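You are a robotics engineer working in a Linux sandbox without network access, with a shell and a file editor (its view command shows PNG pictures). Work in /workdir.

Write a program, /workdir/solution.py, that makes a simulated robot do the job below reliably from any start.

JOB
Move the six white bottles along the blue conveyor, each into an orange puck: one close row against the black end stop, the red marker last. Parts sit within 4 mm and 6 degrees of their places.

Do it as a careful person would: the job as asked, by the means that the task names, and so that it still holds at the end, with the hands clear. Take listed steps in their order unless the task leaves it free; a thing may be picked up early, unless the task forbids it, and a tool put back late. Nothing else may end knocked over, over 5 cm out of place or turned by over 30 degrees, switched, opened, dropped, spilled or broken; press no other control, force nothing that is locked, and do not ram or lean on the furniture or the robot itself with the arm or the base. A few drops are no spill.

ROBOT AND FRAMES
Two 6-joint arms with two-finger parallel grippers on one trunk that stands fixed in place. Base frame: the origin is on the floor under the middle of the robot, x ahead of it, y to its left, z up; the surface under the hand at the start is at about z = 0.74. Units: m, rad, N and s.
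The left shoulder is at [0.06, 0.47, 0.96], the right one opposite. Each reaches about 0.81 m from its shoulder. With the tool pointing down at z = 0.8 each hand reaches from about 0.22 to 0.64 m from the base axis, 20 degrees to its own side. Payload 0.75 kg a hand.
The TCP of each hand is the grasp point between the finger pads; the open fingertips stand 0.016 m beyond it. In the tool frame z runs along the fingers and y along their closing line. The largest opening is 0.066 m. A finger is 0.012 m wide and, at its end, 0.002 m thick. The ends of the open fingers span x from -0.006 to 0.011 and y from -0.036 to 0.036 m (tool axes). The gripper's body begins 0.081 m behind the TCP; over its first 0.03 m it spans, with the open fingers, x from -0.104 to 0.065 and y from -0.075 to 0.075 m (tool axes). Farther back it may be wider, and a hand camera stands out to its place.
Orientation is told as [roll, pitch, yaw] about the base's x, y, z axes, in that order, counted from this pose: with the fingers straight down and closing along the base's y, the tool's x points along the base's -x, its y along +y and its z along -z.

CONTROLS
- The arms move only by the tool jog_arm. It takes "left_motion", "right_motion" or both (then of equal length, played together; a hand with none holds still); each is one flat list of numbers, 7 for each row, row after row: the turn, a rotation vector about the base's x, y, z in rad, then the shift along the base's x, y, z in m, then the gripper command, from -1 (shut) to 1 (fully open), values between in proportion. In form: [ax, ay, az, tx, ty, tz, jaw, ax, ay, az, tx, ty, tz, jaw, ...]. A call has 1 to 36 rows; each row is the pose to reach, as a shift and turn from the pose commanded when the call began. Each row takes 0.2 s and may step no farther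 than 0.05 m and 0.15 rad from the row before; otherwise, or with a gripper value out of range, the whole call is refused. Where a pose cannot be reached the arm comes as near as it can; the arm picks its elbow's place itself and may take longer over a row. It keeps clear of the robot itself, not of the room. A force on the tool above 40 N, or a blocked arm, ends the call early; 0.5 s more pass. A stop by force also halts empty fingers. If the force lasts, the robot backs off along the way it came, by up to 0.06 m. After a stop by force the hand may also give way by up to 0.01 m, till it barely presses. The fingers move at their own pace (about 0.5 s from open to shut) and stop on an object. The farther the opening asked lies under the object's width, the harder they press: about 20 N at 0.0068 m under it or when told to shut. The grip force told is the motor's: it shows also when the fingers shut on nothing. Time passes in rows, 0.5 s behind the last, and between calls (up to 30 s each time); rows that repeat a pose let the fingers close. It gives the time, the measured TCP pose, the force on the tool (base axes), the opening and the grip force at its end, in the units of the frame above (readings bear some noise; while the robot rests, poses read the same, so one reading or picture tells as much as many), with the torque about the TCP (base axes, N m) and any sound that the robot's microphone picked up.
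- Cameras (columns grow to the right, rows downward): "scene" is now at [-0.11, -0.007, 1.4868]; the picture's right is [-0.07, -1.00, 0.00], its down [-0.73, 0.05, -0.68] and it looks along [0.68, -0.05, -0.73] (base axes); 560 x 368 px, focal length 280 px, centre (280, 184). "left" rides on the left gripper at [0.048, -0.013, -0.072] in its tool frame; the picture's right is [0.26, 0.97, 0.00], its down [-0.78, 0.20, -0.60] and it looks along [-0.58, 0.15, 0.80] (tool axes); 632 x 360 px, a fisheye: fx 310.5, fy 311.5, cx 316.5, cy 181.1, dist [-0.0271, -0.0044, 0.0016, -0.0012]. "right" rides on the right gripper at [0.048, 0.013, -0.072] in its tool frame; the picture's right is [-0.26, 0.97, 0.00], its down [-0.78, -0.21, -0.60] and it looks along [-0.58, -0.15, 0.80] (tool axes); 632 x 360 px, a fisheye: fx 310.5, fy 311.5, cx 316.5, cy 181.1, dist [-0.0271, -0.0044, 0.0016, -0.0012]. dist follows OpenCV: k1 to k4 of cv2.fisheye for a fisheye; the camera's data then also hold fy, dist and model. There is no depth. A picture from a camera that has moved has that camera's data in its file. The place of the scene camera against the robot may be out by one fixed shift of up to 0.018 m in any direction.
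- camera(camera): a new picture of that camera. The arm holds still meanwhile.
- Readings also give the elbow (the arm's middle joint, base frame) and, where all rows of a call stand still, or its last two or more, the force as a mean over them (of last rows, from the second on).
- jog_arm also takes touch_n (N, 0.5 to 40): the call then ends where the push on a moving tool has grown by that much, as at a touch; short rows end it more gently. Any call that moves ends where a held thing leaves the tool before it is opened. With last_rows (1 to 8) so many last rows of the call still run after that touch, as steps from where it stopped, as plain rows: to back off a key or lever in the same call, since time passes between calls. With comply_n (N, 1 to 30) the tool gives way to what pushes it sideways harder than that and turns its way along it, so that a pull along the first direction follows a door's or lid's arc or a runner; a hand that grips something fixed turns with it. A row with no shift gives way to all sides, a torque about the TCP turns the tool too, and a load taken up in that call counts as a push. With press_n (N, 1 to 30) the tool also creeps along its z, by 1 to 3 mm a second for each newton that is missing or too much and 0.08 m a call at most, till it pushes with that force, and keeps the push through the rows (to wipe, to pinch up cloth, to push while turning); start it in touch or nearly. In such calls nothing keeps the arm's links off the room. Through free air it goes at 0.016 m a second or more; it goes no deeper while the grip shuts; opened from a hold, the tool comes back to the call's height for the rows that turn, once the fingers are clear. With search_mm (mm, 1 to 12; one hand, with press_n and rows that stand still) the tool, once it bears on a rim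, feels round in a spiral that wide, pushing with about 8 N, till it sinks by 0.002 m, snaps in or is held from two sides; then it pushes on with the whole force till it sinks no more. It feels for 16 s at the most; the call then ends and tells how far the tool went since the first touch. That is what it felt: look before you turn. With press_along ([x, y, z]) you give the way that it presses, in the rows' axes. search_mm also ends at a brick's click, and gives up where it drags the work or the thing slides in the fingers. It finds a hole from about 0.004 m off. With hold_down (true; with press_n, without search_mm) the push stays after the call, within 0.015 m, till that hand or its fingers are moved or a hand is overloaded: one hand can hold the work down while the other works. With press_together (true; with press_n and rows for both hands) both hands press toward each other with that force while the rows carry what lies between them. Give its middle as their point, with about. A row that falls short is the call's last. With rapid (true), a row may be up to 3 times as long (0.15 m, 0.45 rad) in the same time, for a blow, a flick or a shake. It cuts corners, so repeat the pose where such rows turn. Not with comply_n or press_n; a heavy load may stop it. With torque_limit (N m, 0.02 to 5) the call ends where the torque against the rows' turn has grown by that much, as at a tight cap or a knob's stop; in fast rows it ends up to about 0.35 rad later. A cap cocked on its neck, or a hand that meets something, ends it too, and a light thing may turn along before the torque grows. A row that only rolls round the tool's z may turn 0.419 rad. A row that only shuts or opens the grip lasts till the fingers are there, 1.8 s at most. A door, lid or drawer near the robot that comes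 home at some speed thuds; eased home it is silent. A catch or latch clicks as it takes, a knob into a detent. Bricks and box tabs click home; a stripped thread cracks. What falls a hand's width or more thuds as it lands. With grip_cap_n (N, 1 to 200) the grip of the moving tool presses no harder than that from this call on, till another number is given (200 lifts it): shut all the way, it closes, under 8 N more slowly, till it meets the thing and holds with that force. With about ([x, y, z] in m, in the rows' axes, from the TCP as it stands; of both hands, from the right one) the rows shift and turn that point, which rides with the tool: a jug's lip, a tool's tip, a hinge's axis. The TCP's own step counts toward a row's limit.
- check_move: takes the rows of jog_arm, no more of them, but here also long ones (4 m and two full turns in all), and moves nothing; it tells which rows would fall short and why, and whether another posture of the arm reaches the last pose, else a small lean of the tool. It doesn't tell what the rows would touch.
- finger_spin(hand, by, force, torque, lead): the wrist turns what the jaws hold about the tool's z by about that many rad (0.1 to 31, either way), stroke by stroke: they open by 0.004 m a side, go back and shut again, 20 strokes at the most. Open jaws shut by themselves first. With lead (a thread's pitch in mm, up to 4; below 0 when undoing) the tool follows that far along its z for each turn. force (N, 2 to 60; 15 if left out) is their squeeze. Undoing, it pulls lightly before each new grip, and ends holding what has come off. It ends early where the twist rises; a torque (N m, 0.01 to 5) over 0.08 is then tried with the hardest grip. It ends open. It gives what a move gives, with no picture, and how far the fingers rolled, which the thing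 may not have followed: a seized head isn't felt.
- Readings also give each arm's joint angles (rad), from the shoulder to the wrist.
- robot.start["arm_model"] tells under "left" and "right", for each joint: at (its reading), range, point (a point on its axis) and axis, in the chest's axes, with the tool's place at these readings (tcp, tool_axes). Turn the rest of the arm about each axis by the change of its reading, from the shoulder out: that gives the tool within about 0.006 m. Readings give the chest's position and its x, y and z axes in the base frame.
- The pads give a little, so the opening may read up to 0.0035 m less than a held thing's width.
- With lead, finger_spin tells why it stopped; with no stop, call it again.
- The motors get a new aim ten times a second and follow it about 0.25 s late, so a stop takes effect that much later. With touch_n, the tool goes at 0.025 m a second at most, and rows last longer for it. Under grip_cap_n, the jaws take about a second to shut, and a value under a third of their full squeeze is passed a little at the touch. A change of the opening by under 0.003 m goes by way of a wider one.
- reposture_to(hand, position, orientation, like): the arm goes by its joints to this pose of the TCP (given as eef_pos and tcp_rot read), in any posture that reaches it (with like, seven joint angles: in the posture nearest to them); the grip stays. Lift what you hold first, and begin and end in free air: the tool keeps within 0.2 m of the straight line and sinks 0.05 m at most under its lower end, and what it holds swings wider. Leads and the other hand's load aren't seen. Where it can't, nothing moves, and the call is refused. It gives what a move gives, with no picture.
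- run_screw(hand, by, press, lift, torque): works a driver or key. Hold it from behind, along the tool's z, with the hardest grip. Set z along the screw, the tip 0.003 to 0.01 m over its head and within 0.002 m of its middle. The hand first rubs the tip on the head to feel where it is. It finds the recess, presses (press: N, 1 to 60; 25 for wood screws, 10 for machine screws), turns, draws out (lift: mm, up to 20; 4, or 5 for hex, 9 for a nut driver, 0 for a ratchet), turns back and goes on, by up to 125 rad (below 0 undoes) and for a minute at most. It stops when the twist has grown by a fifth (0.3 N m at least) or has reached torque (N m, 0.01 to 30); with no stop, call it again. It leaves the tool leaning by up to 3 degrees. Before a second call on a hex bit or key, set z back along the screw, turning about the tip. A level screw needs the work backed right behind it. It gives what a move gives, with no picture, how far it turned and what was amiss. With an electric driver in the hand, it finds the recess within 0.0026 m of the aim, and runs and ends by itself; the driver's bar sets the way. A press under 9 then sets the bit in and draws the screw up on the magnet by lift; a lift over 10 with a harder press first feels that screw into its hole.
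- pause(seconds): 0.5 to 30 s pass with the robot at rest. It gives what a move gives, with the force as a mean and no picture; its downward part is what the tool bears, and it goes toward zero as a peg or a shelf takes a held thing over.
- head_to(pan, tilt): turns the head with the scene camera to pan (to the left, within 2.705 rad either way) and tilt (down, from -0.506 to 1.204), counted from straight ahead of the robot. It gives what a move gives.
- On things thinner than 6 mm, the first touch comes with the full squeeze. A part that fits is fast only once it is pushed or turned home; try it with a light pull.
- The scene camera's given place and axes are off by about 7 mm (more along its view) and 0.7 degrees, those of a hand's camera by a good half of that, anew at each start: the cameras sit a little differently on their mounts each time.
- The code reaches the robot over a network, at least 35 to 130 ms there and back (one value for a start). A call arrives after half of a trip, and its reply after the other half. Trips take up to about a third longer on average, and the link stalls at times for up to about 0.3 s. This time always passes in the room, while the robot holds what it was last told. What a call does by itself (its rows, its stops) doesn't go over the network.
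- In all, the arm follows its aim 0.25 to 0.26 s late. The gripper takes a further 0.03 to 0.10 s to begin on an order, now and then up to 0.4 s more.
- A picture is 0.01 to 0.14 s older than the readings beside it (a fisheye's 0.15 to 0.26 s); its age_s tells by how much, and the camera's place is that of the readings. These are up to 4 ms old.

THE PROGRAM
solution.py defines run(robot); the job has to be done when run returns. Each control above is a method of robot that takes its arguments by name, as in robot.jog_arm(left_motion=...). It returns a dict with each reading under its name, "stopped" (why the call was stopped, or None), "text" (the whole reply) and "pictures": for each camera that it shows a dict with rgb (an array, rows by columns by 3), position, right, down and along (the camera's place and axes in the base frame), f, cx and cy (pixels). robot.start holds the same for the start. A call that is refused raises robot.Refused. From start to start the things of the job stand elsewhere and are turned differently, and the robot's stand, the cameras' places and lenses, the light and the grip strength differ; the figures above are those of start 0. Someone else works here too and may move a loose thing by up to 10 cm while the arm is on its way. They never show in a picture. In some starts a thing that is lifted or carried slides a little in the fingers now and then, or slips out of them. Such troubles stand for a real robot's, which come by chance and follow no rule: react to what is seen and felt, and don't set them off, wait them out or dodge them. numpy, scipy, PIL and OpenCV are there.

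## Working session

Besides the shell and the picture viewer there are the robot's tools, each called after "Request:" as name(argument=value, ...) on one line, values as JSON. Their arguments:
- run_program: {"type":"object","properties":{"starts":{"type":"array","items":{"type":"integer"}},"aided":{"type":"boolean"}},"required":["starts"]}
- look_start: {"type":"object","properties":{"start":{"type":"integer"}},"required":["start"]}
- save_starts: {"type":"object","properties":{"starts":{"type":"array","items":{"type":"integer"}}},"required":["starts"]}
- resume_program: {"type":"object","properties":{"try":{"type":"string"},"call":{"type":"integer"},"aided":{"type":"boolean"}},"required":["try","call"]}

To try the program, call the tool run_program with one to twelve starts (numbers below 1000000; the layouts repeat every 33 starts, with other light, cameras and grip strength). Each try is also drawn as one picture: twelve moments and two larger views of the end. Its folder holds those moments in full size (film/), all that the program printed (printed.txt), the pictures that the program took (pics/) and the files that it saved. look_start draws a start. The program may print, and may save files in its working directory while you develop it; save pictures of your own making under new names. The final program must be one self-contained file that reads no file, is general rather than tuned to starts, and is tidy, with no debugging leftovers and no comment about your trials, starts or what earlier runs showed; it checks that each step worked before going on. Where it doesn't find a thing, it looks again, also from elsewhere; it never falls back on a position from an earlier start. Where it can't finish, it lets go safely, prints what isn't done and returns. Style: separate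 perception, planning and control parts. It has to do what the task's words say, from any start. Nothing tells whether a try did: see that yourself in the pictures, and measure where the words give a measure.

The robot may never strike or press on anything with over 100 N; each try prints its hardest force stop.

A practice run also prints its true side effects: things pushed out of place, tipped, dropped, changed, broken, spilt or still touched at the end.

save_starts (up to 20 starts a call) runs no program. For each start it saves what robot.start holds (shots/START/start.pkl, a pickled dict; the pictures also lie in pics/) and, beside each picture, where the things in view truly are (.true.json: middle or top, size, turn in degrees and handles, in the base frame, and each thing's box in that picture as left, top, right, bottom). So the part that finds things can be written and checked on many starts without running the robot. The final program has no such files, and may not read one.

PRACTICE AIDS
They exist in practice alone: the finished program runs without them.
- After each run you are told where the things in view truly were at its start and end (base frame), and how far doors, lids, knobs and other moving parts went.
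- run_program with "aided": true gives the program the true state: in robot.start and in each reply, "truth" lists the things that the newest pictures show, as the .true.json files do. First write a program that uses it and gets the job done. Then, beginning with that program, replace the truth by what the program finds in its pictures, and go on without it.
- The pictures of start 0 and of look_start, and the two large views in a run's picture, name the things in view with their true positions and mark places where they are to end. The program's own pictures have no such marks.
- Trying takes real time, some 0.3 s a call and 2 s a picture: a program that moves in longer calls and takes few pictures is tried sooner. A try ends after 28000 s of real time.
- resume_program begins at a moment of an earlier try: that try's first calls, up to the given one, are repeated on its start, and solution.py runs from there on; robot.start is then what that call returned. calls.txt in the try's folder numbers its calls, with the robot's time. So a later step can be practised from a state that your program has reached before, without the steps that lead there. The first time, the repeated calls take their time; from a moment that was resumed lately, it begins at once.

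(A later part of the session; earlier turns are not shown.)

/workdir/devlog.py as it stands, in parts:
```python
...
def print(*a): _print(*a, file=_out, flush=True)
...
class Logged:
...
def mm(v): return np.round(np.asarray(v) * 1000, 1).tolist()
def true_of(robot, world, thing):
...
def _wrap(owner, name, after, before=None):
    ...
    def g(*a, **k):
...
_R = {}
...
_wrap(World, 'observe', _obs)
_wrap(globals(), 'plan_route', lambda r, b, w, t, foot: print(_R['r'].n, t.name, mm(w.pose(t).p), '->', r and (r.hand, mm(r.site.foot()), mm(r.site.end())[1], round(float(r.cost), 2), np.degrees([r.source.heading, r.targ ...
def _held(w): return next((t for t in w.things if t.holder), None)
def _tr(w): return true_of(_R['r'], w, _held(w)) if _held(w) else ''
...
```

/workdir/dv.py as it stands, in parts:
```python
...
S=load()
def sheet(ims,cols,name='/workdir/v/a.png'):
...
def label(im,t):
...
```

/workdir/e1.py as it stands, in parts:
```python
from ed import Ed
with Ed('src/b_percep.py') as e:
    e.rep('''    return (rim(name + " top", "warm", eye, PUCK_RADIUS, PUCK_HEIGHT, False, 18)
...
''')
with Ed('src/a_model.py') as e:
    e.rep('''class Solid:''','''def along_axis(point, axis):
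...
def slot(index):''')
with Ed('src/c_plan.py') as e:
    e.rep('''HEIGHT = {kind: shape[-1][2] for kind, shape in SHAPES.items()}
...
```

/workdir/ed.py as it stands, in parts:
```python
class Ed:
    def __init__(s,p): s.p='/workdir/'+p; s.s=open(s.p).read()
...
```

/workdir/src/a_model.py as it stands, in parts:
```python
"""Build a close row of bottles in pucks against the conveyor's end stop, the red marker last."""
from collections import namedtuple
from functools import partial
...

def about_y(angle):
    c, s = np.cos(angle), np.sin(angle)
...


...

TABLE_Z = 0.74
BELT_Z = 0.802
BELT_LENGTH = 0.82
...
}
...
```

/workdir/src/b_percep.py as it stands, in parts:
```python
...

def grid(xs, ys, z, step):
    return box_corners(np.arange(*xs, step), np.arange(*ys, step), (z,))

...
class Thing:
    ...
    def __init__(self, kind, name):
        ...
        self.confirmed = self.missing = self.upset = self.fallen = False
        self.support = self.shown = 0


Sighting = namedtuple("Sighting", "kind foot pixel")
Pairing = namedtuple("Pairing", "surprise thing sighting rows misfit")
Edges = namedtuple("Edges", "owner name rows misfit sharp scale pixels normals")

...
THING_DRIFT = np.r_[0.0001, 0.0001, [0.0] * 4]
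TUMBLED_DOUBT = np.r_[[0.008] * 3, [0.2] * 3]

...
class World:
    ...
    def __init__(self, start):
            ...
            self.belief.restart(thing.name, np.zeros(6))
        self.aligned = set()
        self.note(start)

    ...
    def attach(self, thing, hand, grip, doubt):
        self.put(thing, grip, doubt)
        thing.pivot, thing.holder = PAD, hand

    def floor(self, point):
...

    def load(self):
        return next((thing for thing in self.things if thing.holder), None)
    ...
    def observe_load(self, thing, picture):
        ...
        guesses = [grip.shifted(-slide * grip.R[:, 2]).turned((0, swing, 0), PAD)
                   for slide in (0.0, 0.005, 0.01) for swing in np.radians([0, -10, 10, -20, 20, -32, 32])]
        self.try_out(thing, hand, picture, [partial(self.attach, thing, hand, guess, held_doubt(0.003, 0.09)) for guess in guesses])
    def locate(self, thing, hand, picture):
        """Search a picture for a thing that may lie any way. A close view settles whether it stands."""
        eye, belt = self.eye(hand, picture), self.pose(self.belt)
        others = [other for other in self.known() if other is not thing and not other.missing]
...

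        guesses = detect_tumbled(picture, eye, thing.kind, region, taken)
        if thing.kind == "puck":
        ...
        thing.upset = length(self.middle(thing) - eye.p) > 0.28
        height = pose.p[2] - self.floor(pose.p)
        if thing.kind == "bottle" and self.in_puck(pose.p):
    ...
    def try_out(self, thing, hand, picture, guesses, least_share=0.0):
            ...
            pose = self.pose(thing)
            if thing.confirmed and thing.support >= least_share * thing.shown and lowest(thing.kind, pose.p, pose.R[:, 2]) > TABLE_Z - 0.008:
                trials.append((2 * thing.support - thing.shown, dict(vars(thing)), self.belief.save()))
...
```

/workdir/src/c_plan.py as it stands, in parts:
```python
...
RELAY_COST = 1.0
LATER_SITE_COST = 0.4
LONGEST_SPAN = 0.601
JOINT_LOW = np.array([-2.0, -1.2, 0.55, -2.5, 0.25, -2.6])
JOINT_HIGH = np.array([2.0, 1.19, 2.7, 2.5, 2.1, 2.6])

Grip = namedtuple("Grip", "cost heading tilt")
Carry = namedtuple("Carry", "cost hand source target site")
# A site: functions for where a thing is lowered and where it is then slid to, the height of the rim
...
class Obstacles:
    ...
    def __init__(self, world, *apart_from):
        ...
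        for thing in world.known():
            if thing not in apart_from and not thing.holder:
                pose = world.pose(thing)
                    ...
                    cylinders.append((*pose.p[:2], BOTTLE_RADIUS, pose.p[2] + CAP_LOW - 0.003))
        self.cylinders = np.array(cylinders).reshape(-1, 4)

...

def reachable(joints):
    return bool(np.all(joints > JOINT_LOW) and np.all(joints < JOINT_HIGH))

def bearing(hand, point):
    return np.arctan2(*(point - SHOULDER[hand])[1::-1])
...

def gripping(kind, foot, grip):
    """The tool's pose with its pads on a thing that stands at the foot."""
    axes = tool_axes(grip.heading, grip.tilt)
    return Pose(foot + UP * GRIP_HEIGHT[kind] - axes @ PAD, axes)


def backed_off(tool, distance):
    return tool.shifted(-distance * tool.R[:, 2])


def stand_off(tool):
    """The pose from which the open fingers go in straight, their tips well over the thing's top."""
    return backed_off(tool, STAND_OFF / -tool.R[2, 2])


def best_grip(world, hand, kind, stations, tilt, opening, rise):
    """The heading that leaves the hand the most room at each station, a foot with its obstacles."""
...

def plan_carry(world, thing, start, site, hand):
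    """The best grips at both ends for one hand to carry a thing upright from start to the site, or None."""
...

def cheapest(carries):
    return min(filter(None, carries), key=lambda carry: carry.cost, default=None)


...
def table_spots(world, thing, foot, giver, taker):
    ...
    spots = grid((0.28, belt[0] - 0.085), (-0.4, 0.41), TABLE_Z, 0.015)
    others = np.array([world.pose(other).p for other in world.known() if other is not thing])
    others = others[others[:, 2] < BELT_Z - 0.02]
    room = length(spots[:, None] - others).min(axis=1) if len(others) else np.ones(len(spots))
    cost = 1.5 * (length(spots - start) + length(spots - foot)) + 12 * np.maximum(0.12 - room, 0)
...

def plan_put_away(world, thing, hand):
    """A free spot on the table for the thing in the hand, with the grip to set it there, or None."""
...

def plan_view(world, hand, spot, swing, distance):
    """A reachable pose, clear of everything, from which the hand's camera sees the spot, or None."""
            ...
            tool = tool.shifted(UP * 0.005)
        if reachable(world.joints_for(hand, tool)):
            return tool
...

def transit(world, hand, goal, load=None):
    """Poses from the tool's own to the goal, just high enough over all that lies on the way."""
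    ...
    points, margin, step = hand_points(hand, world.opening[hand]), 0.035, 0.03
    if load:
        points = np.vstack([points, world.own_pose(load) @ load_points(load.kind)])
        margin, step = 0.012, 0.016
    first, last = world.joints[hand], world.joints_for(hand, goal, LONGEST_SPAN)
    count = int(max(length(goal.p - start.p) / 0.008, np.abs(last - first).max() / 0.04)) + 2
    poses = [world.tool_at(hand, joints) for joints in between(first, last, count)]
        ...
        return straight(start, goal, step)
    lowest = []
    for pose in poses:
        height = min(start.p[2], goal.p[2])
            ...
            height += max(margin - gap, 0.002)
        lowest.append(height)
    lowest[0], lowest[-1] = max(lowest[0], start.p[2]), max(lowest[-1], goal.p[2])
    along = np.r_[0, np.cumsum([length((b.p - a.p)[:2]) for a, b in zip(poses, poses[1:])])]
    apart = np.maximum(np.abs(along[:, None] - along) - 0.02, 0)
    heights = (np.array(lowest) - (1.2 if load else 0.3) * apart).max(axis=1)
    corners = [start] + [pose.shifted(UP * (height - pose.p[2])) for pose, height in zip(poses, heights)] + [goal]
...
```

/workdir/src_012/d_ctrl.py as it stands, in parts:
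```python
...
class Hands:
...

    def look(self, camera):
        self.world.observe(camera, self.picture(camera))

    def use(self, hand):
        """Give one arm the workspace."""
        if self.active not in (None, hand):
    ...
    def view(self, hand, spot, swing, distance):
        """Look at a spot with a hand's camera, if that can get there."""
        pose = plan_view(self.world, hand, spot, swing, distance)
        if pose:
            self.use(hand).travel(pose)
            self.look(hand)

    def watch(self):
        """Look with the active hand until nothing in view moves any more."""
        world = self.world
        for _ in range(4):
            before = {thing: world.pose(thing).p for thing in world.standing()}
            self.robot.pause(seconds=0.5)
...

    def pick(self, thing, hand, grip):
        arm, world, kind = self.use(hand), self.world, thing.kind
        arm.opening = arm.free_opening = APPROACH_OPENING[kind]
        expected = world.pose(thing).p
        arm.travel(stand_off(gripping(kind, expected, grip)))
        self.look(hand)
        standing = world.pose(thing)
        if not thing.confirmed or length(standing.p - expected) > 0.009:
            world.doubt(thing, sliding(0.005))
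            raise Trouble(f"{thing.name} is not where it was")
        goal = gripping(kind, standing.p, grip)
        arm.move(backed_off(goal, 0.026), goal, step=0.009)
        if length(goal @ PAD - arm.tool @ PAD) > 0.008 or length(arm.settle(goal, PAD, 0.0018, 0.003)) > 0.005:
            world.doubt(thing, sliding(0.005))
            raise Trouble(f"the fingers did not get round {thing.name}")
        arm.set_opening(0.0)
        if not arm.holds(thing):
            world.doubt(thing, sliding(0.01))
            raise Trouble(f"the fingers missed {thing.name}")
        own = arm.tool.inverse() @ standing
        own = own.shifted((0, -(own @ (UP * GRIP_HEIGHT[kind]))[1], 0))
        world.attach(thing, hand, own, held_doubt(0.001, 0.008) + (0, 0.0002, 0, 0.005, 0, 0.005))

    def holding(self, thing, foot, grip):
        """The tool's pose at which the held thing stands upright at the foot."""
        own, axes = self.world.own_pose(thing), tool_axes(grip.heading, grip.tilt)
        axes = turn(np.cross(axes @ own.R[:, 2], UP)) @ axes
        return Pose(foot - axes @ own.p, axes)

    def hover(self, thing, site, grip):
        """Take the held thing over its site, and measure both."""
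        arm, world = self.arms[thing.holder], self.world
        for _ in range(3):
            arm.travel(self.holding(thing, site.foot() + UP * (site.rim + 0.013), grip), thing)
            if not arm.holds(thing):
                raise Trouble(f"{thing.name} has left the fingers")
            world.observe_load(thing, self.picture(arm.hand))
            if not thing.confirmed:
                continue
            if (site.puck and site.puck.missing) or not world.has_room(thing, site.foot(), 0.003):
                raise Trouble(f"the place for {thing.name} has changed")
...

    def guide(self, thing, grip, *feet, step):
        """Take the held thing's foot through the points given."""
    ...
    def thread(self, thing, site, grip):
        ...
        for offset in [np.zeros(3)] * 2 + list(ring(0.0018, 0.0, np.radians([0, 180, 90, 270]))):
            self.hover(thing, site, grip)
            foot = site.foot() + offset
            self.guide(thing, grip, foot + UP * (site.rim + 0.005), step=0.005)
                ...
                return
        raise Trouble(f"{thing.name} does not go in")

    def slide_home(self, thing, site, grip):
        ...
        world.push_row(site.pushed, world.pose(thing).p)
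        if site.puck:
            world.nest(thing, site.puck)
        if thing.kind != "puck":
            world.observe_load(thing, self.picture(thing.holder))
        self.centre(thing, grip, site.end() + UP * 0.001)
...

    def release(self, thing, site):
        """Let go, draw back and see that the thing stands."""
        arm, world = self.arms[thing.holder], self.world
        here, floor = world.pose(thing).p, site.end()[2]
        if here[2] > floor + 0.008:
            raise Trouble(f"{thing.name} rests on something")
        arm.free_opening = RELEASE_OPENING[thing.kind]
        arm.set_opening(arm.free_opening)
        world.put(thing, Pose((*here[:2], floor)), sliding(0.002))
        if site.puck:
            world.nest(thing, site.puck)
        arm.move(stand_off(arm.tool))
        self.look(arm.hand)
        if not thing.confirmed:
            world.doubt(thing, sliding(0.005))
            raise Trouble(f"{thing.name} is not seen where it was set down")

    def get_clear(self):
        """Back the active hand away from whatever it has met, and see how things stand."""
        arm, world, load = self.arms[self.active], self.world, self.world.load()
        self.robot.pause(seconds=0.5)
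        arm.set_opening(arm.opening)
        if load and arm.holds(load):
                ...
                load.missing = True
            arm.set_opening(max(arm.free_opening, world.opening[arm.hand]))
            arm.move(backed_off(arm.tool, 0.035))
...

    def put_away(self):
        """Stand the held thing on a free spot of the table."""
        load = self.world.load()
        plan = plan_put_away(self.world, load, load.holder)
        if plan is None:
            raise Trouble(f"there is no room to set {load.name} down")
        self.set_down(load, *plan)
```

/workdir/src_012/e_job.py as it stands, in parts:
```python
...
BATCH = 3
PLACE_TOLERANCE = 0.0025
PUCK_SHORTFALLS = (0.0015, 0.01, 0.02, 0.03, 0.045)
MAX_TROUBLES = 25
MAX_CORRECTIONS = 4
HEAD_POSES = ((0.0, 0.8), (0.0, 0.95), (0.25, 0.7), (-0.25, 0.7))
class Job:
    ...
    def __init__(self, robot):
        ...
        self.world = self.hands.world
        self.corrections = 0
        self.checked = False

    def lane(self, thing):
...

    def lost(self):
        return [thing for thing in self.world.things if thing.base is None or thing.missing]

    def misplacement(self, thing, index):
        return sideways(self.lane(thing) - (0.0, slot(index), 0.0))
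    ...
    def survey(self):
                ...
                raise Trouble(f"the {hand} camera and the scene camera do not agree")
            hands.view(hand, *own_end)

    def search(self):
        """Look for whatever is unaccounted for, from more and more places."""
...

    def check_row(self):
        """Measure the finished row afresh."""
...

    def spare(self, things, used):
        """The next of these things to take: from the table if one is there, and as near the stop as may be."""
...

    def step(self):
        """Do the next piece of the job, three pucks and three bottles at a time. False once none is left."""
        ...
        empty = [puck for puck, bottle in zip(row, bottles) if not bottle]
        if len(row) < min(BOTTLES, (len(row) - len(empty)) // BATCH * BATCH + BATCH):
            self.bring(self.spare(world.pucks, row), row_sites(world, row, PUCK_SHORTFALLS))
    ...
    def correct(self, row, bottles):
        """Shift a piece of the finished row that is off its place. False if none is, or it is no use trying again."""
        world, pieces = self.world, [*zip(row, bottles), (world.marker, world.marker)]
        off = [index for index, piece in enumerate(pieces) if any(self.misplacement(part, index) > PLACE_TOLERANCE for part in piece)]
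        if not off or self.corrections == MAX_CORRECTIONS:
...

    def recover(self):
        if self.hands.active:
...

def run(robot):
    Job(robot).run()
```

```bash
cd /workdir && cp -r src src_015pre && cat > e2.py <<'EOF'
from ed import Ed
with Ed('src/a_model.py') as e:
    e.rep("from collections import namedtuple","from collections import Counter, namedtuple")
    e.rep('''def about_y(angle):''','''def turn_onto(a, b):
    """The least turn that takes one unit vector to another."""
    axis = np.cross(a, b)
    return turn(unit(axis) * np.arctan2(length(axis), a @ b))


def about_y(angle):''')
    e.rep('''TABLE_Z = 0.74
''','''PLATFORM_FRONT, PLATFORM_TOP = 0.185, 0.835

TABLE_Z = 0.74
''')
with Ed('src/b_percep.py') as e:
    e.rep('''        self.support = self.shown = 0

''','''        self.support = self.shown = 0

    def unaccounted(self):
        return self.base is None or self.missing or self.upset

''')
    e.rep('''        self.aligned = set()
''','''        self.aligned, self.snags = set(), []
''')
    e.rep('''        thing.pivot, thing.holder = PAD, hand
''','''        thing.pivot, thing.holder, thing.upset = PAD, hand, False
''')
    e.rep('''    def load(self):''','''    def distrust(self, thing):
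        """Take in that a thing may not stand as it is thought to."""
        self.doubt(thing, TUMBLED_DOUBT / 2 if thing.fallen else sliding(0.005))
        thing.upset = True

    def load(self):''')
    e.rep("np.radians([0, -10, 10, -20, 20, -32, 32])","np.radians([0, -10, 10, -20, 20, -32, 32, -45, 45, -60, 60])")
with Ed('src/c_plan.py') as e:
    e.rep('''LATER_SITE_COST = 0.4
''','''LATER_SITE_COST = 0.4
SNAG_COST = 0.25
LYING_COST = 4.0
''')
    e.rep('''Grip = namedtuple("Grip", "cost heading tilt")
''','''# A grip: the tool's axes, and the direction of the gripped thing's own axis.
Grip = namedtuple("Grip", "cost axes lie")
''')
    e.between('''            if thing not in apart_from and not thing.holder:''','''        self.cylinders = np.array''','''            if thing in apart_from or thing.holder:
                continue
            pose = world.pose(thing)
            if thing.fallen:
                cylinders += [(x, y, radius, z + radius) for radius, low, high in SHAPES[thing.kind]
                              for x, y, z in pose @ between(UP * low, UP * high, 5)]
            else:
                cylinders += [(*pose.p[:2], radius, pose.p[2] + high) for radius, _, high in SHAPES[thing.kind]]
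                if thing.kind == "bottle":
                    cylinders.append((*pose.p[:2], BOTTLE_RADIUS, pose.p[2] + CAP_LOW - 0.003))
''')
    e.between('def reachable(joints):','def bearing','''def reachable(world, hand, tool):
    """Whether the joints can take the tool there, with the hand clear of the robot's own platform."""
    joints = world.joints_for(hand, tool)
    if np.any(joints < JOINT_LOW) or np.any(joints > JOINT_HIGH):
        return False
    x, _, z = (forward(hand, joints) @ hand_points(hand, MAX_OPENING)).T
    return not np.any((x < PLATFORM_FRONT) & (z < PLATFORM_TOP))


''')
    e.between('def gripping(','def backed_off','''def gripping(kind, foot, grip):
    """The tool's pose with its pads on a thing whose foot is there. A puck is gripped by the end nearer the hand."""
    height = GRIP_HEIGHT[kind]
    if kind == "puck" and grip.axes[:, 2] @ grip.lie > 0.1:
        height = PUCK_HEIGHT - height
    return Pose(foot + height * grip.lie - grip.axes @ PAD, grip.axes)


''')
    e.rep("STAND_OFF / -tool.R[2, 2])","STAND_OFF / max(-tool.R[2, 2], 0.55))")
    e.between('def best_grip(','def plan_carry','''def rated(world, hand, kind, grip, stations, opening, rise):
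    """The grip with what speaks against it at the worst station, a foot with its obstacles; None if it is impossible."""
    points, costs = hand_points(hand, opening), []
    wanted = np.tile(np.where(points[:, 2] > 0.0, 0.006, np.where(points[:, 2] > -0.02, 0.009, 0.016)), 3)
    for foot, obstacles in stations:
        tool = gripping(kind, foot, grip)
        if not all(reachable(world, hand, pose) for pose in (tool, tool.shifted(UP * rise), stand_off(tool))):
            return None
        gaps = obstacles.distance(np.vstack([pose @ points for pose in (tool, backed_off(tool, 0.015), stand_off(tool))]))
        if gaps.min() < 0.0005:
            return None
        joints = world.joints_for(hand, tool)
        snags = sum(sideways(tool.p - snag.p) < 0.03 and length(tool.turn_to(snag)) < 0.25 for snag in world.snags)
        costs.append(3 * max(0.0, (1 - gaps / wanted).max()) ** 2 + SNAG_COST * snags
                     + 4 * max(0.0, 0.8 - joints[2]) ** 2 + 3 * max(0.0, 0.5 - joints[4]) ** 2)
    return grip._replace(cost=grip.cost + max(costs))


def best_grip(world, hand, kind, stations, tilt, opening, rise, roll=0.0):
    """The grip whose heading leaves the hand the most room, on a thing that stands or is rolled out of the upright."""
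    grips = []
    for swing in np.radians(np.arange(-90, 91, 10)):
        heading = bearing(hand, stations[0][0]) + swing
        grip = Grip(0.12 * swing ** 2, tool_axes(heading, tilt - roll), about_z(heading) @ about_y(roll) @ UP)
        grips.append(rated(world, hand, kind, grip, stations, opening, rise))
    return cheapest(grips)


''')
    e.rep('''def cheapest(carries):
    return min(filter(None, carries), key=lambda carry: carry.cost, default=None)
''','''def cheapest(options):
    return min(filter(None, options), key=lambda option: option.cost, default=None)
''')
    e.rep('''others = np.array([world.pose(other).p for other in world.known() if other is not thing])
    others = others[others[:, 2] < BELT_Z - 0.02]
    room = length(spots[:, None] - others).min(axis=1) if len(others) else np.ones(len(spots))''','''others = np.array([world.middle(other) for other in world.known() if other is not thing])
    others = others[others[:, 2] < BELT_Z]
    room = sideways(spots[:, None] - others).min(axis=1) if len(others) else np.ones(len(spots))''')
    e.between('def plan_put_away','def plan_view','''def plan_landing(world, thing, hand, tilt):
    """The best end on the table for a carry at this tilt: upright if the tilt allows, else on the thing's side. Or None."""
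    kind, obstacles, carries = thing.kind, Obstacles(world, thing), []
    roll = np.sign(tilt) * np.pi / 2 if abs(tilt) > 1.35 else 0.0
    for rank, spot in enumerate(table_spots(world, thing, world.pose(thing).p * (0.8, 1, 1), hand, hand)):
        if len(carries) == 2:
            break
        foot = spot + UP * (SHAPES[kind][0][0] if roll else 0.0)
        grip = best_grip(world, hand, kind, [(foot, obstacles)], tilt, RELEASE_OPENING[kind], 0.05, roll)
        if grip:
            cost = grip.cost + 0.05 * rank + (tilt - roll) ** 2 + (LYING_COST if roll else 0.0)
            carries.append(Carry(cost, hand, None, grip, table_site(foot)))
    return cheapest(carries)


def plan_righting(world, thing):
    """The best carry that stands a fallen thing on the table, or lays it so that the next one can. Or None."""
    pose, kind, sources = world.pose(thing), thing.kind, []
    stations = [(pose.p, Obstacles(world, thing))]
    for hand in HANDS:
        for tilt in np.radians(np.arange(-150, 151, 15)):
            all_axes = [pose.R @ tool_axes(heading, tilt) for heading in np.radians(np.arange(0, 360, 10))]
            grips = [Grip(np.arccos(-axes[2, 2]) ** 2 + 2 * axes[2, 1] ** 2, axes, pose.R[:, 2]) for axes in all_axes if axes[2, 2] < -0.5]
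            source = cheapest(rated(world, hand, kind, grip, stations, APPROACH_OPENING[kind], 0.06) for grip in grips)
            if source:
                sources.append((source.cost + (LYING_COST if abs(tilt) > 1.35 else tilt ** 2), hand, tilt, source))
    best = None
    for least, hand, tilt, source in sorted(sources, key=lambda option: option[0]):
        if best is None or least < best.cost - 0.2:
            carry = plan_landing(world, thing, hand, tilt)
            best = cheapest([best, carry and carry._replace(cost=carry.cost + source.cost, source=source)])
    return best


''')
    e.rep("        if reachable(world.joints_for(hand, tool)):","        if reachable(world, hand, tool):")
    e.rep('''def transit(world''','''def squared(world, load, poses):
    """The poses shifted so that the load keeps to the lane or well off the conveyor, and crosses the rail at right angles."""
    feet = np.array([pose @ world.own_pose(load).p for pose in poses])
    ends = world.lane(feet[[0, -1]])
    corners = np.array([ends[0], *((-0.09, *end[1:]) for end in ends if abs(end[0]) < RAIL_INNER), ends[1]])
    if len(corners) == 4:
        corners = ends
    marks = np.r_[0, np.cumsum(sideways(np.diff(corners, axis=0)) + 1e-9)]
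    way = world.pose(world.belt) @ np.transpose([np.interp(np.linspace(0, marks[-1], len(poses)), marks, row) for row in corners.T])
    shifted = [pose.shifted(shift * (1, 1, 0)) for pose, shift in zip(poses, way - feet)]
    return shifted if all(world.joints_for(load.holder, pose)[4] > 0.8 * JOINT_LOW[4] for pose in shifted) else poses


def transit(world''')
    e.rep('''    lowest = []
    for pose in poses:''','''    poses, floors = squared(world, load, poses) if load else poses, []
    for pose in poses:''')
    e.rep("        lowest.append(height)\n    lowest[0], lowest[-1] = max(lowest[0], start.p[2]), max(lowest[-1], goal.p[2])","        floors.append(height)\n    floors[0], floors[-1] = max(floors[0], start.p[2]), max(floors[-1], goal.p[2])")
    e.rep("np.array(lowest) -","np.array(floors) -")
    e.rep("count = int(max(length(goal.p - start.p) / 0.008,","count = int(max(length(goal.p - start.p) / 0.007,")
with Ed('src/d_ctrl.py') as e:
    e.rep('''    def look(self, camera):
        self.world.observe(camera, self.picture(camera))
''','''    def look(self, camera):
        picture = self.picture(camera)
        self.world.observe(camera, picture)
        return picture
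''')
    e.rep('''        """Look at a spot with a hand's camera, if that can get there."""
        pose = plan_view(self.world, hand, spot, swing, distance)
        if pose:
            self.use(hand).travel(pose)
            self.look(hand)
''','''        """Look at a spot with a hand's camera. Gives the picture, or None if the hand can't get there."""
        pose = plan_view(self.world, hand, spot, swing, distance)
        if pose is None:
            return None
        self.use(hand).travel(pose)
        return self.look(hand)
''')
    e.between('    def pick(','    def guide(','''    def pick(self, thing, hand, grip):
        arm, world, kind = self.use(hand), self.world, thing.kind
        arm.opening = arm.free_opening = APPROACH_OPENING[kind]
        expected = gripping(kind, world.pose(thing).p, grip)
        arm.travel(stand_off(expected))
        self.look(hand)
        if not thing.confirmed:
            world.distrust(thing)
            raise Trouble(f"{thing.name} is not seen where it was")
        pose = world.pose(thing)
        goal = gripping(kind, pose.p, grip._replace(lie=pose.R[:, 2]))
        if length(goal.p - expected.p) > 0.009 or length(pose.R[:, 2] - grip.lie) > 0.15:
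            world.doubt(thing, sliding(0.005))
            raise Trouble(f"{thing.name} is not where it was")
        arm.move(backed_off(goal, 0.026), goal, step=0.009)
        if length(goal @ PAD - arm.tool @ PAD) > 0.008 or length(arm.settle(goal, PAD, 0.0018, 0.003)) > 0.005:
            world.distrust(thing)
            raise Trouble(f"the fingers did not get round {thing.name}")
        arm.set_opening(0.0)
        if not arm.holds(thing):
            world.distrust(thing)
            raise Trouble(f"the fingers missed {thing.name}")
        own = arm.tool.inverse() @ pose
        own = own.shifted((0, -(own @ (UP * GRIP_HEIGHT[kind]))[1], 0))
        world.attach(thing, hand, own, TUMBLED_DOUBT / 4 if thing.fallen else GRIPPING_DOUBT)

    def lift(self, thing):
        """Raise the held thing well clear and see how it hangs."""
        arm = self.arms[thing.holder]
        arm.move(arm.tool.shifted(UP * 0.06))
        self.world.observe_load(thing, self.picture(arm.hand))

    def holding(self, thing, foot, grip):
        """The tool's pose at which the held thing has its foot there and lies as the grip wants."""
        own = self.world.own_pose(thing)
        axes = turn_onto(grip.axes @ own.R[:, 2], grip.lie) @ grip.axes
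        return Pose(foot - axes @ own.p, axes)

    def hover(self, thing, site, grip):
        """Take the held thing over its site, and measure both. Whether it is seen to be there."""
        arm, world = self.arms[thing.holder], self.world
        for _ in range(3):
            arm.travel(self.holding(thing, site.foot() + UP * (site.rim + 0.013), grip), thing)
            if not arm.holds(thing):
                raise Trouble(f"{thing.name} has left the fingers")
            world.observe_load(thing, self.picture(arm.hand))
            if not thing.confirmed:
                continue
            if (site.puck and site.puck.missing) or not world.has_room(thing, site.foot(), 0.003):
                raise Trouble(f"the place for {thing.name} has changed")
            pose = world.pose(thing)
            if sideways(pose.p - site.foot()) < 0.007 and length(pose.R[:, 2] - grip.lie) < 0.09:
                return True
        return False

''')
    e.rep('''            self.hover(thing, site, grip)
            foot = site.foot() + offset''','''            if not self.hover(thing, site, grip):
                raise Trouble(f"{thing.name} sits badly in the fingers")
            foot = site.foot() + offset''')
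    e.rep('''                return
        raise Trouble(f"{thing.name} does not go in")''','''                return
        if site.puck:
            self.world.distrust(site.puck)
        raise Trouble(f"{thing.name} does not go in")''')
    e.between('    def release(','    def get_clear(','''    def release(self, thing, site):
        """Let go, draw back and see that the thing stays as it was set down."""
        arm, world = self.arms[thing.holder], self.world
        pose, floor = world.pose(thing), site.end()[2]
        if pose.p[2] > floor + 0.008:
            raise Trouble(f"{thing.name} rests on something")
        arm.free_opening = RELEASE_OPENING[thing.kind]
        arm.set_opening(arm.free_opening)
        if pose.lean() < 0.8:
            world.put(thing, Pose((*pose.p[:2], floor)), sliding(0.002))
        else:
            world.put(thing, pose, TUMBLED_DOUBT / 2)
            thing.fallen = True
        if site.puck:
            world.nest(thing, site.puck)
        arm.move(stand_off(arm.tool))
        self.look(arm.hand)
        if not thing.confirmed:
            world.distrust(thing)
            raise Trouble(f"{thing.name} is not seen where it was set down")

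''')
    e.between('''            if load:
                foot = world.pose(load).p''','''            arm.set_opening(max(''','''            if load:
                world.lose(load)
''')
    e.between('    def put_away(',None,'''    def put_away(self):
        """Set the held thing on a free spot of the table."""
        load = self.world.load()
        axis = self.world.own_pose(load).R[:, 2]
        carry = plan_landing(self.world, load, load.holder, np.arctan2(-axis[0], -axis[2]))
        if carry is None:
            raise Trouble(f"there is no room to set {load.name} down")
        self.set_down(load, carry.site, carry.target)

    def let_go(self):
        """Lower the held thing onto whatever is under it, and leave it there."""
        load = self.world.load()
        arm, obstacles = self.arms[load.holder], Obstacles(self.world, load)
        points = np.vstack([arm.tool @ hand_points(arm.hand, MAX_OPENING), self.world.pose(load) @ load_points(load.kind)])
        drop = next(drop for drop in np.arange(0.0, 1.0, 0.002) if obstacles.clearance(points - UP * drop) < 0.001)
        arm.move(arm.tool.shifted(-UP * drop), step=0.005)
        arm.set_opening(RELEASE_OPENING[load.kind])
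        self.world.lose(load)
        arm.move(stand_off(arm.tool))
''')
with Ed('src/b_percep.py') as e:
    e.rep('''TUMBLED_DOUBT = np''','''GRIPPING_DOUBT = np.r_[0.001, 0.0004, 0.001, [0.008] * 3]
TUMBLED_DOUBT = np''')
with Ed('src/e_job.py') as e:
    e.rep('''MAX_TROUBLES = 25
''','''MAX_STEPS = 90
MAX_REPEATS = 5
''')
    e.rep('''        self.corrections = 0
        self.checked = False
''','''        self.corrections, self.sought = 0, set()
        self.surveyed = self.checked = False
''')
    e.between('    def lost(self):','    def misplacement','')
    e.rep('''            hands.view(hand, *own_end)
''','''            hands.view(hand, *own_end)
        self.surveyed = True
''')
    e.between('    def search(self):','    def check_row','''    def viewpoints(self, thing):
        """Where to look for a thing: where it was, with the head (None), all over; and close by once it is glimpsed."""
        world, belt = self.world, self.world.pose(self.world.belt)
        last_seen = [(world.middle(thing), swing, 0.26) for swing in (0.5, -0.7) if thing.base is not None]
        lane = [(belt @ (0.0, along, 0.03), 0.0, 0.24) for along in (0.75, 0.55, 0.3, 0.1)]
        table = [(belt @ (-0.17, along, TABLE_Z - BELT_Z), 0.0, 0.3) for along in (0.0, 0.2, 0.4, 0.6, 0.8)]
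        close_swings = [0.0, -0.8, 0.8, -1.3, 1.3]
        for view in last_seen + [None] + lane + table:
            while thing.base is not None and not thing.missing and close_swings:
                yield world.middle(thing), close_swings.pop(0), 0.17
            yield view

    def search(self):
        """Look for each thing that is unaccounted for, unless that has been in vain."""
        hands, world = self.hands, self.world
        self.sought = {thing for thing in self.sought if thing.unaccounted()}
        for thing in world.things:
            for view in self.viewpoints(thing):
                if thing in self.sought or not thing.unaccounted():
                    break
                if view is None:
                    hands.overview()
                    continue
                picture = hands.view(nearer_hand(view[0]), *view)
                if picture and thing.base is not None and thing.unaccounted():
                    world.locate(thing, hands.active, picture)
            else:
                self.sought.add(thing)

''')
    e.between('    def spare(','    def step(','''    def stand_up(self, thing):
        carry = plan_righting(self.world, thing)
        if carry is None:
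            self.world.distrust(thing)
            raise Trouble(f"{thing.name} has fallen out of reach")
        self.checked = False
        self.hands.pick(thing, carry.hand, carry.source)
        self.hands.lift(thing)
        self.hands.set_down(thing, carry.site, carry.target)

    def spare(self, things, used):
        """The next of these things to take: one in the row's way, else from the table, and as near the stop as may be."""
        def rank(thing):
            _, along, height = self.lane(thing)
            place = 1 if height < -0.02 else 0 if along < slot(BOTTLES + 2) else 2
            return place, length(self.world.pose(thing).p - SHOULDER["right"])

        free = [thing for thing in self.world.standing() if thing in things and thing not in used]
        if not free:
            self.sought.clear()
            raise Trouble(f"a {things[0].kind} is not to be found")
        return min(free, key=rank)

''')
    e.rep('''        if len(row) < min(BOTTLES''','''        fallen = [thing for thing in world.things if thing.fallen]
        if fallen:
            self.stand_up(fallen[0])
        elif len(row) < min(BOTTLES''')
    e.rep('''        world, pieces = self.world, [*zip(row, bottles), (world.marker, world.marker)]
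''','''        world = self.world
        pieces = [*zip(row, bottles), (world.marker, world.marker)]
''')
    e.between('    def recover(self):','def run(robot)','''    # The course of the job.

    def recover(self):
        if self.hands.active:
            self.hands.get_clear()
        if self.world.load():
            self.hands.put_away()

    def work(self):
        """Take step after step until the job is done or the same trouble keeps coming back."""
        troubles, troubled = Counter(), False
        for _ in range(MAX_STEPS):
            try:
                if troubled:
                    self.recover()
                troubled = False
                if not self.surveyed:
                    self.survey()
                self.search()
                if not self.step():
                    return
            except Trouble as trouble:
                print(f"Trouble: {trouble}")
                troubled = True
                troubles[str(trouble)] += 1
                if self.hands.active:
                    self.world.snags.append(self.world.tool(self.hands.active))
                if troubles[str(trouble)] == MAX_REPEATS:
                    return

    def wind_down(self):
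        """Leave nothing in the fingers, and take the hands away."""
        for _ in range(MAX_REPEATS):
            try:
                if self.hands.active and (self.world.load() or not self.checked):
                    self.hands.get_clear()
                if self.world.load():
                    self.hands.let_go()
                self.hands.park()
                return
            except Trouble as trouble:
                print(f"Trouble: {trouble}")
                self.checked = False

    def undone(self):
        """What is left of the job, in words."""
        if not self.surveyed:
            return ["the row is not begun"]
        world, row, left = self.world, self.row(), []
        for index, puck in enumerate(row + [None] * (BOTTLES - len(row))):
            if puck is None or not world.bottle_in(puck):
                left.append(f"place {index + 1} has no {'bottle' if puck else 'puck'}")
            elif max(self.misplacement(part, index) for part in (puck, world.bottle_in(puck))) > JOB_TOLERANCE:
                left.append(f"the bottle of place {index + 1} is off its place")
        if not self.on_belt([world.marker]) or self.misplacement(world.marker, BOTTLES) > JOB_TOLERANCE:
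            left.append("the marker does not close the row")
        return left + [f"{thing.name} has fallen" for thing in world.things if thing.fallen]

    def run(self):
        for hand in HANDS:
            self.world.observe_fingers(hand, Picture(self.robot.start["pictures"][hand]))
        try:
            self.work()
        finally:
            self.wind_down()
        left = self.undone()
        print("Not done: " + "; ".join(left) + "." if left else "Done: six bottles in pucks and the marker stand in a close row.")


''')
    e.rep('''PLACE_TOLERANCE = 0.0025
''','''JOB_TOLERANCE = 0.004
PLACE_TOLERANCE = 0.0025
''')
EOF
python3 e2.py && python3 - <<'EOF'
s=open('/workdir/devlog.py').read()
a=s.index("_wrap(globals(), 'plan_route'"); b=s.index("def _held(w)")
s=s[:a]+'''def _g(g): return g and np.degrees([np.arctan2(-g.axes[0, 1], g.axes[1, 1]), np.arctan2(-g.axes[2, 0], -g.axes[2, 2])]).round().tolist()
def _c(r): return r and (r.hand, mm(r.site.foot()), mm(r.site.end())[1], round(float(r.cost), 2), _g(r.source), _g(r.target))
_wrap(globals(), 'plan_route', lambda r, b, w, t, foot: print(_R['r'].n, t.name, mm(w.pose(t).p), '->', _c(r)))
_wrap(globals(), 'plan_righting', lambda r, b, w, t: print(_R['r'].n, 'RIGHTING', t.name, mm(w.middle(t)), 'lean %.0f' % np.degrees(w.pose(t).lean()), '->', _c(r)))
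_wrap(World, 'locate', lambda r, b, w, t, hand, pic: print('   LOCATE', t.name, 'M' * t.missing + 'U' * t.upset + 'F' * t.fallen, 'lean %.0f' % np.degrees(w.pose(t).lean()), t.support, t.shown, true_of(_R['r'], w, t)))
'''+s[b:]
open('/workdir/devlog.py','w').write(s)
EOF
sh build.sh
```

```text
2113 solution.py
```

```bash
cd /workdir && (python3 t20.py 014_start0 014_start2 014_start4 > v/t20a.txt 2>&1 & python3 t20.py 014_start7 014_start9 014_start3 > v/t20b.txt 2>&1; wait); cat v/t20a.txt v/t20b.txt > v/t20.txt; wc -l v/t20.txt; grep -c 'not found' v/t20.txt; grep puck v/t20.txt | grep -v 'not found' | awk '$3<"d0.29"' | cut -c1-150 | head -70
```

```text
205 v/t20.txt
34
start0:40 puck d0.17 hid0.0 tilt18 a 1.9s F err [-0.7 -3.5  3.2] lean 146/18 sup 36/44 <<<<
start0:42 puck d0.21 hid0.0 tilt18 a 1.7s F err [-4.7 -0.3  1.3] lean 18/18 sup 52/58
start0:44 puck d0.22 hid0.0 tilt18 a 1.8s F err [-3.4 -0.  -1.4] lean 18/18 sup 54/56
start0:46 puck d0.18 hid0.0 tilt18 a 1.8s F err [-2.9  0.5 -0.7] lean 18/18 sup 53/58
start0:72 puck d0.20 hid0.0 tilt18 a 2.0s F err [-1.5 -1.7 -0.5] lean 161/18 sup 44/44 <<<<
start0:74 puck d0.22 hid0.0 tilt18 a 2.3s F err [-2.9 -1.9  1.5] lean 117/18 sup 32/39 <<<<
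start0:76 puck d0.27 hid0.8 tilt18 a 1.6s F err [-1.8 -0.5  1.6] lean 178/180 sup 44/44
start0:78 puck d0.21 hid0.9 tilt18 a 1.8s F err [-1.6 -0.3  0.5] lean 179/180 sup 43/44
start0:101 puck d0.20 hid0.0 tilt18 a 2.0s F err [-2.6  0.2  1.3] lean 18/18 sup 52/58
start0:107 puck d0.20 hid0.0 tilt18 a 1.9s F err [-0.9  0.2  0.6] lean 18/18 sup 50/52
start0:107 puck d0.20 hid0.0 tilt180 a 1.3s F err [-1.8  0.3  1.2] lean 179/180 sup 41/44
start2:74 puck d0.26 hid0.0 tilt54 M 1.1s F err [-1.6  1.4  2.6] lean 55/54 sup 44/51
start2:78 puck d0.18 hid0.0 tilt54 M 1.0s F err [-2.7  2.3  0.4] lean 55/54 sup 52/58
start2:104 puck d0.20 hid0.0 tilt54 a 1.3s F err [-1.3  4.2  2.2] lean 125/54 sup 44/44 <<<<
start4:72 puck d0.15 hid0.0 tilt0 M 1.8s F err [ 5.8  3.2 -0.2] lean 1/0 sup 58/58
start4:74 puck d0.20 hid0.0 tilt0 M 1.7s F err [4.9 3.1 1.2] lean 1/0 sup 57/58
start4:76 puck d0.21 hid0.0 tilt0 M 1.7s F err [5.6 3.2 0. ] lean 1/0 sup 57/57
start4:78 puck d0.18 hid0.0 tilt0 M 1.7s F err [5.3 4.  0.9] lean 1/0 sup 57/58
start7:40 puck d0.26 hid0.0 tilt90 M 1.5s F err [-0.1 -0.9  3. ] lean 86/90 sup 42/44
start7:44 puck d0.26 hid0.0 tilt90 M 1.4s F err [ 1.1 -0.4  2.1] lean 90/90 sup 42/44
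start7:46 puck d0.20 hid0.0 tilt90 M 1.3s F err [ 1.5 -0.   1.4] lean 89/90 sup 42/44
start7:65 puck d0.21 hid1.0 tilt90 a 0.9s F err [1.1 4.  0.6] lean 179/0 sup 44/44 <<<<
start7:72 puck d0.17 hid0.0 tilt19 a 1.9s F err [ 1.7  1.3 -0.2] lean 19/19 sup 56/58
start7:74 puck d0.26 hid0.0 tilt90 M 2.3s F err [-0.5  0.3  1.6] lean 19/19 sup 53/58
start7:74 puck d0.22 hid0.0 tilt19 a 1.6s F err [-2.6  1.5  1.7] lean 100/90 sup 34/40
start7:76 puck d0.24 hid0.0 tilt90 M 2.1s F err [1.  0.  0.9] lean 18/19 sup 56/58
start7:76 puck d0.23 hid0.0 tilt19 a 1.6s F err [ 3.7 -1.5 -0.7] lean 90/90 sup 52/58
start7:78 puck d0.22 hid0.0 tilt90 M 1.6s F err [0.2 1.1 2.1] lean 19/19 sup 56/58
start7:78 puck d0.19 hid0.0 tilt19 a 1.3s F err [2.7 0.5 1.5] lean 91/90 sup 34/36
start7:101 puck d0.21 hid0.0 tilt90 a 1.3s F err [3.6 0.2 0.2] lean 90/90 sup 41/44
start7:101 puck d0.19 hid0.4 tilt19 a 1.1s F err [2.8 2.1 0.3] lean 19/19 sup 32/32
start7:107 puck d0.24 hid0.0 tilt90 a 1.5s F err [1.  0.1 2.5] lean 19/19 sup 52/58
start7:107 puck d0.21 hid0.0 tilt19 a 1.0s F err [ 3.2 -0.2  1.2] lean 92/90 sup 41/44
start9:44 puck d0.25 hid0.0 tilt180 a 1.2s F err [1.7 0.7 5.6] lean 166/180 sup 38/38 <<<<
start9:46 puck d0.18 hid0.0 tilt180 a 1.2s F err [0.8 1.5 0.8] lean 180/180 sup 44/44
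start9:65 puck d0.17 hid0.5 tilt180 a 1.0s F err [0.6 3.5 0.9] lean 179/180 sup 30/32
start9:72 puck d0.16 hid0.0 tilt20 a 1.3s F err [ 5.6  6.3 -4.8] lean 78/20 sup 27/31 <<<<
start9:74 puck d0.22 hid0.0 tilt20 a 1.2s F err [-0.4 -0.1  1.1] lean 19/20 sup 53/58
start9:76 puck d0.21 hid0.0 tilt20 a 1.2s F err [ 0.1 -0.6  0.8] lean 19/20 sup 55/58
start9:78 puck d0.18 hid0.0 tilt20 a 1.2s F err [-3.  -0.3  2.5] lean 156/20 sup 32/39 <<<<
start9:101 puck d0.20 hid0.0 tilt180 a 1.2s F err [-1.8 -1.9  1.4] lean 179/180 sup 44/44
start9:107 puck d0.20 hid0.0 tilt20 a 1.4s F err [-4.7 -3.1  4.8] lean 157/20 sup 37/44 <<<<
start3:40 puck d0.16 hid0.0 tilt21 a 1.8s F err [ 2.5 -3.8  0.2] lean 21/21 sup 55/58
start3:42 puck d0.21 hid0.0 tilt21 a 1.7s F err [ 0.2 -4.9  1.3] lean 21/21 sup 54/58
start3:44 puck d0.21 hid0.0 tilt21 a 1.7s F err [ 1.3 -3.8  0.2] lean 21/21 sup 57/58
start3:46 puck d0.17 hid0.0 tilt21 a 1.6s F err [ 0.  -3.7  0.9] lean 21/21 sup 53/58
start3:76 puck d0.28 hid0.0 tilt180 a 2.0s F err [ 3.5 -2.3  2.5] lean 174/180 sup 44/44
start3:100 puck d0.20 hid0.0 tilt21 M 1.4s F err [ 2.7 -3.2  1.3] lean 21/21 sup 53/58
start3:105 puck d0.27 hid0.1 tilt180 a 1.1s F err [ 12.8 -17.8   6.9] lean 119/180 sup 15/21 <<<<
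```

```bash
cd /workdir && cat > e3.py <<'EOF'
from ed import Ed
with Ed('src/b_percep.py') as e:
    e.rep('''def grid(xs, ys, z, step):''','''def look_alikes(puck, eye):
    """The poses in which a puck has about the same silhouette: turned over, or mirrored in depth."""
    middle, axis = puck @ (UP * PUCK_HEIGHT / 2), puck.R[:, 2]
    ray = unit(middle - eye.p)
    mirrored = axis - 2 * (axis @ ray) * ray
    return [along_axis(middle - way * PUCK_HEIGHT / 2, way) for way in (axis, -axis, mirrored, -mirrored)]


def grid(xs, ys, z, step):''')
    e.between('''        """Search a picture for a thing that may lie''','''        eye, belt = self.eye(hand''','''        """Search a picture for a thing that may lie any way. One close view settles that it stands, two how it lies."""
''')
    e.between('''        guesses = detect_tumbled(''','''        height = pose.p[2] - self.floor''','''        def fits(poses):
            return self.try_out(thing, hand, picture, [partial(suppose, pose) for pose in poses], 0.7, 28)

        former = [] if thing.missing else [self.pose(thing)]
        guesses = detect_tumbled(picture, eye, thing.kind, region, taken)
        if thing.kind == "puck":
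            guesses += [look_alikes(guess, eye)[1] for guess in guesses]
        if not fits(former + guesses):
            return
        if thing.kind == "puck":
            fits(look_alikes(self.pose(thing), eye))
        pose = self.pose(thing)
        thing.upset = length(self.middle(thing) - eye.p) > 0.28
''')
    e.rep('''        else:
            thing.fallen = True

    def try_out(self, thing, hand, picture, guesses, least_share=0.0):''','''        else:
            thing.fallen = True
            thing.upset |= not any(length(pose.p - old.p) < 0.012 and length(pose.R[:, 2] - old.R[:, 2]) < 0.2 for old in former)

    def try_out(self, thing, hand, picture, guesses, least_share=0.0, least_support=0):''')
    e.rep('''            if thing.confirmed and thing.support >= least_share * thing.shown and lowest(thing.kind, pose.p, pose.R[:, 2]) > TABLE_Z - 0.008:''',
'''            if (thing.confirmed and thing.support >= max(least_support, least_share * thing.shown)
                    and lowest(thing.kind, pose.p, pose.R[:, 2]) > TABLE_Z - 0.008):''')
EOF
python3 e3.py; (python3 t20.py 014_start0 014_start2 014_start4 > v/t20a.txt 2>&1 & python3 t20.py 014_start7 014_start9 014_start3 > v/t20b.txt 2>&1; wait); cat v/t20a.txt v/t20b.txt > v/t20.txt; wc -l v/t20.txt; grep -c 'not found' v/t20.txt; grep '<<<<' v/t20.txt| cut -c1-150; grep 'not found' v/t20.txt | awk '$3<"d0.29"' | cut -c1-100
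```

```text
203 v/t20.txt
42
start0:40 puck d0.17 hid0.0 tilt18 a 1.5s F err [ 0.3 -4.2  0.7] lean 145/18 sup 35/44 <<<<
start0:65 puck d0.29 hid0.0 tilt18 a 1.3s F err [ 4.1 -0.9  3.2] lean 169/18 sup 33/45 <<<<
start0:72 puck d0.20 hid0.0 tilt18 a 1.3s F err [-1.4 -1.8 -0.6] lean 161/18 sup 44/44 <<<<
start0:74 puck d0.22 hid0.0 tilt18 a 1.5s F err [-3.  -1.8  1.7] lean 118/18 sup 32/39 <<<<
start2:74 puck d0.26 hid0.0 tilt54 M 1.6s F err [-1.5  1.9  2.7] lean 125/54 sup 37/38 <<<<
start2:94 puck d0.36 hid0.0 tilt54 M 1.3s F err [-1.1  5.9  1.5] lean 42/54 sup 54/55 <<<<
start2:104 puck d0.20 hid0.0 tilt54 a 1.5s F err [-1.3  4.3  2.1] lean 125/54 sup 44/44 <<<<
start2:104 bottle d0.35 hid0.0 tilt90 M 0.6s F err [ 5.4 13.  -6.3] lean 92/90 sup 40/47 <<<<
start7:65 puck d0.21 hid1.0 tilt90 a 0.8s F err [1.1 4.  0.5] lean 180/0 sup 43/44 <<<<
start7:112 puck d0.35 hid0.0 tilt90 a 1.6s F err [2.1 0.6 0.7] lean 161/19 sup 36/36 <<<<
start9:44 puck d0.25 hid0.0 tilt180 a 1.2s F err [1.4 1.2 6.1] lean 168/180 sup 38/38 <<<<
start9:78 puck d0.18 hid0.0 tilt20 a 1.8s F err [-3.  -0.3  2.4] lean 156/20 sup 33/39 <<<<
start9:107 puck d0.20 hid0.0 tilt20 a 2.1s F err [-4.7 -3.1  4.9] lean 157/20 sup 37/43 <<<<
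start3:60 bottle d0.29 hid0.0 tilt90 M 0.9s F err [ 5.8 10.3 26.1] lean 107/90 sup 37/42 <<<<
start3:64 puck d0.43 hid0.0 tilt21 a 2.1s F err [ 10.8 -12.8   3.6] lean 10/21 sup 39/42 <<<<
start3:64 bottle d0.26 hid0.5 tilt90 M 0.8s F err [  2.8 -17.9   1.4] lean 89/90 sup 41/53 <<<<
start0:74 puck d0.27 hid0.0 tilt180 a 1.0s -- not found
start0:76 puck d0.26 hid0.0 tilt180 a 0.8s -- not found
start0:78 puck d0.18 hid0.0 tilt180 a 0.8s -- not found
start2:90 bottle d0.27 hid0.0 tilt90 M 0.2s -- not found
start2:107 puck d0.28 hid0.4 tilt54 a 1.2s -- not found
start2:107 marker d0.21 hid0.5 tilt18 a 0.1s -- not found
start4:46 bottle d0.27 hid0.8 tilt90 M 0.3s -- not found
start4:81 bottle d0.24 hid0.0 tilt90 a 0.5s -- not found
start4:91 puck d0.17 hid0.0 tilt0 M 2.0s -- not found
start7:26 bottle d0.26 hid0.0 tilt90 M 0.4s -- not found
start7:60 bottle d0.27 hid0.0 tilt90 M 0.7s -- not found
start7:81 bottle d0.21 hid0.0 tilt90 M 0.9s -- not found
start7:110 bottle d0.20 hid0.0 tilt90 M 0.2s -- not found
start9:42 puck d0.26 hid0.0 tilt180 a 1.1s -- not found
start9:72 puck d0.16 hid0.0 tilt20 a 1.6s -- not found
start3:74 puck d0.26 hid0.0 tilt180 a 1.2s -- not found
start3:78 bottle d0.23 hid0.0 tilt90 M 0.7s -- not found
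start3:78 puck d0.21 hid0.0 tilt180 a 0.1s -- not found
start3:80 bottle d0.20 hid0.0 tilt90 M 1.1s -- not found
start3:89 puck d0.27 hid0.0 tilt180 a 1.2s -- not found
start3:93 puck d0.26 hid0.0 tilt180 a 0.1s -- not found
start3:105 puck d0.27 hid0.1 tilt180 a 1.4s -- not found
start3:107 puck d0.24 hid0.0 tilt180 a 1.0s -- not found
start3:109 puck d0.26 hid0.2 tilt180 a 1.5s -- not found
start3:109 marker d0.20 hid0.0 tilt66 a 0.9s -- not found
```

```bash
cd /workdir && cat > t21.py <<'EOF'
from dv import *
def fix(w):
    for t in w.things+[w.belt]:
        for k,v in (('upset',False),('fallen',False),('shown',0)):
            if not hasattr(t,k): setattr(t,k,v)
ims=[]
for spec in sys.argv[1:]:
    run,i,tilt=spec.split(':'); run='014_start'+run; i=int(i); tilt=int(tilt)
    w,cam,data,truth=look(run,i); fix(w); pic=S.Picture(data); w.observe(cam,pic); eye=w.eye(cam,pic)
    x=[x for x in truth if x['name']=='orange puck' and x['tilt']==tilt]
    x=min(x,key=lambda x:np.linalg.norm(eye.p-x['centre']))
    px=pic.project(eye.inverse()@np.array(x['centre'])).astype(int)
    im=np.pad(data['rgb'],((80,80),(80,80),(0,0)))[px[1]:px[1]+160,px[0]:px[0]+160]
    ims.append(label(cv2.resize(im,None,fx=2,fy=2,interpolation=cv2.INTER_CUBIC),spec))
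sheet(ims,4)
EOF
python3 t21.py 0:40:18 0:72:18 0:74:18 2:74:54 2:104:54 9:78:20 9:107:20 0:78:180 9:42:180 3:78:180 3:107:180 9:72:20
```

```text
(no output)
```

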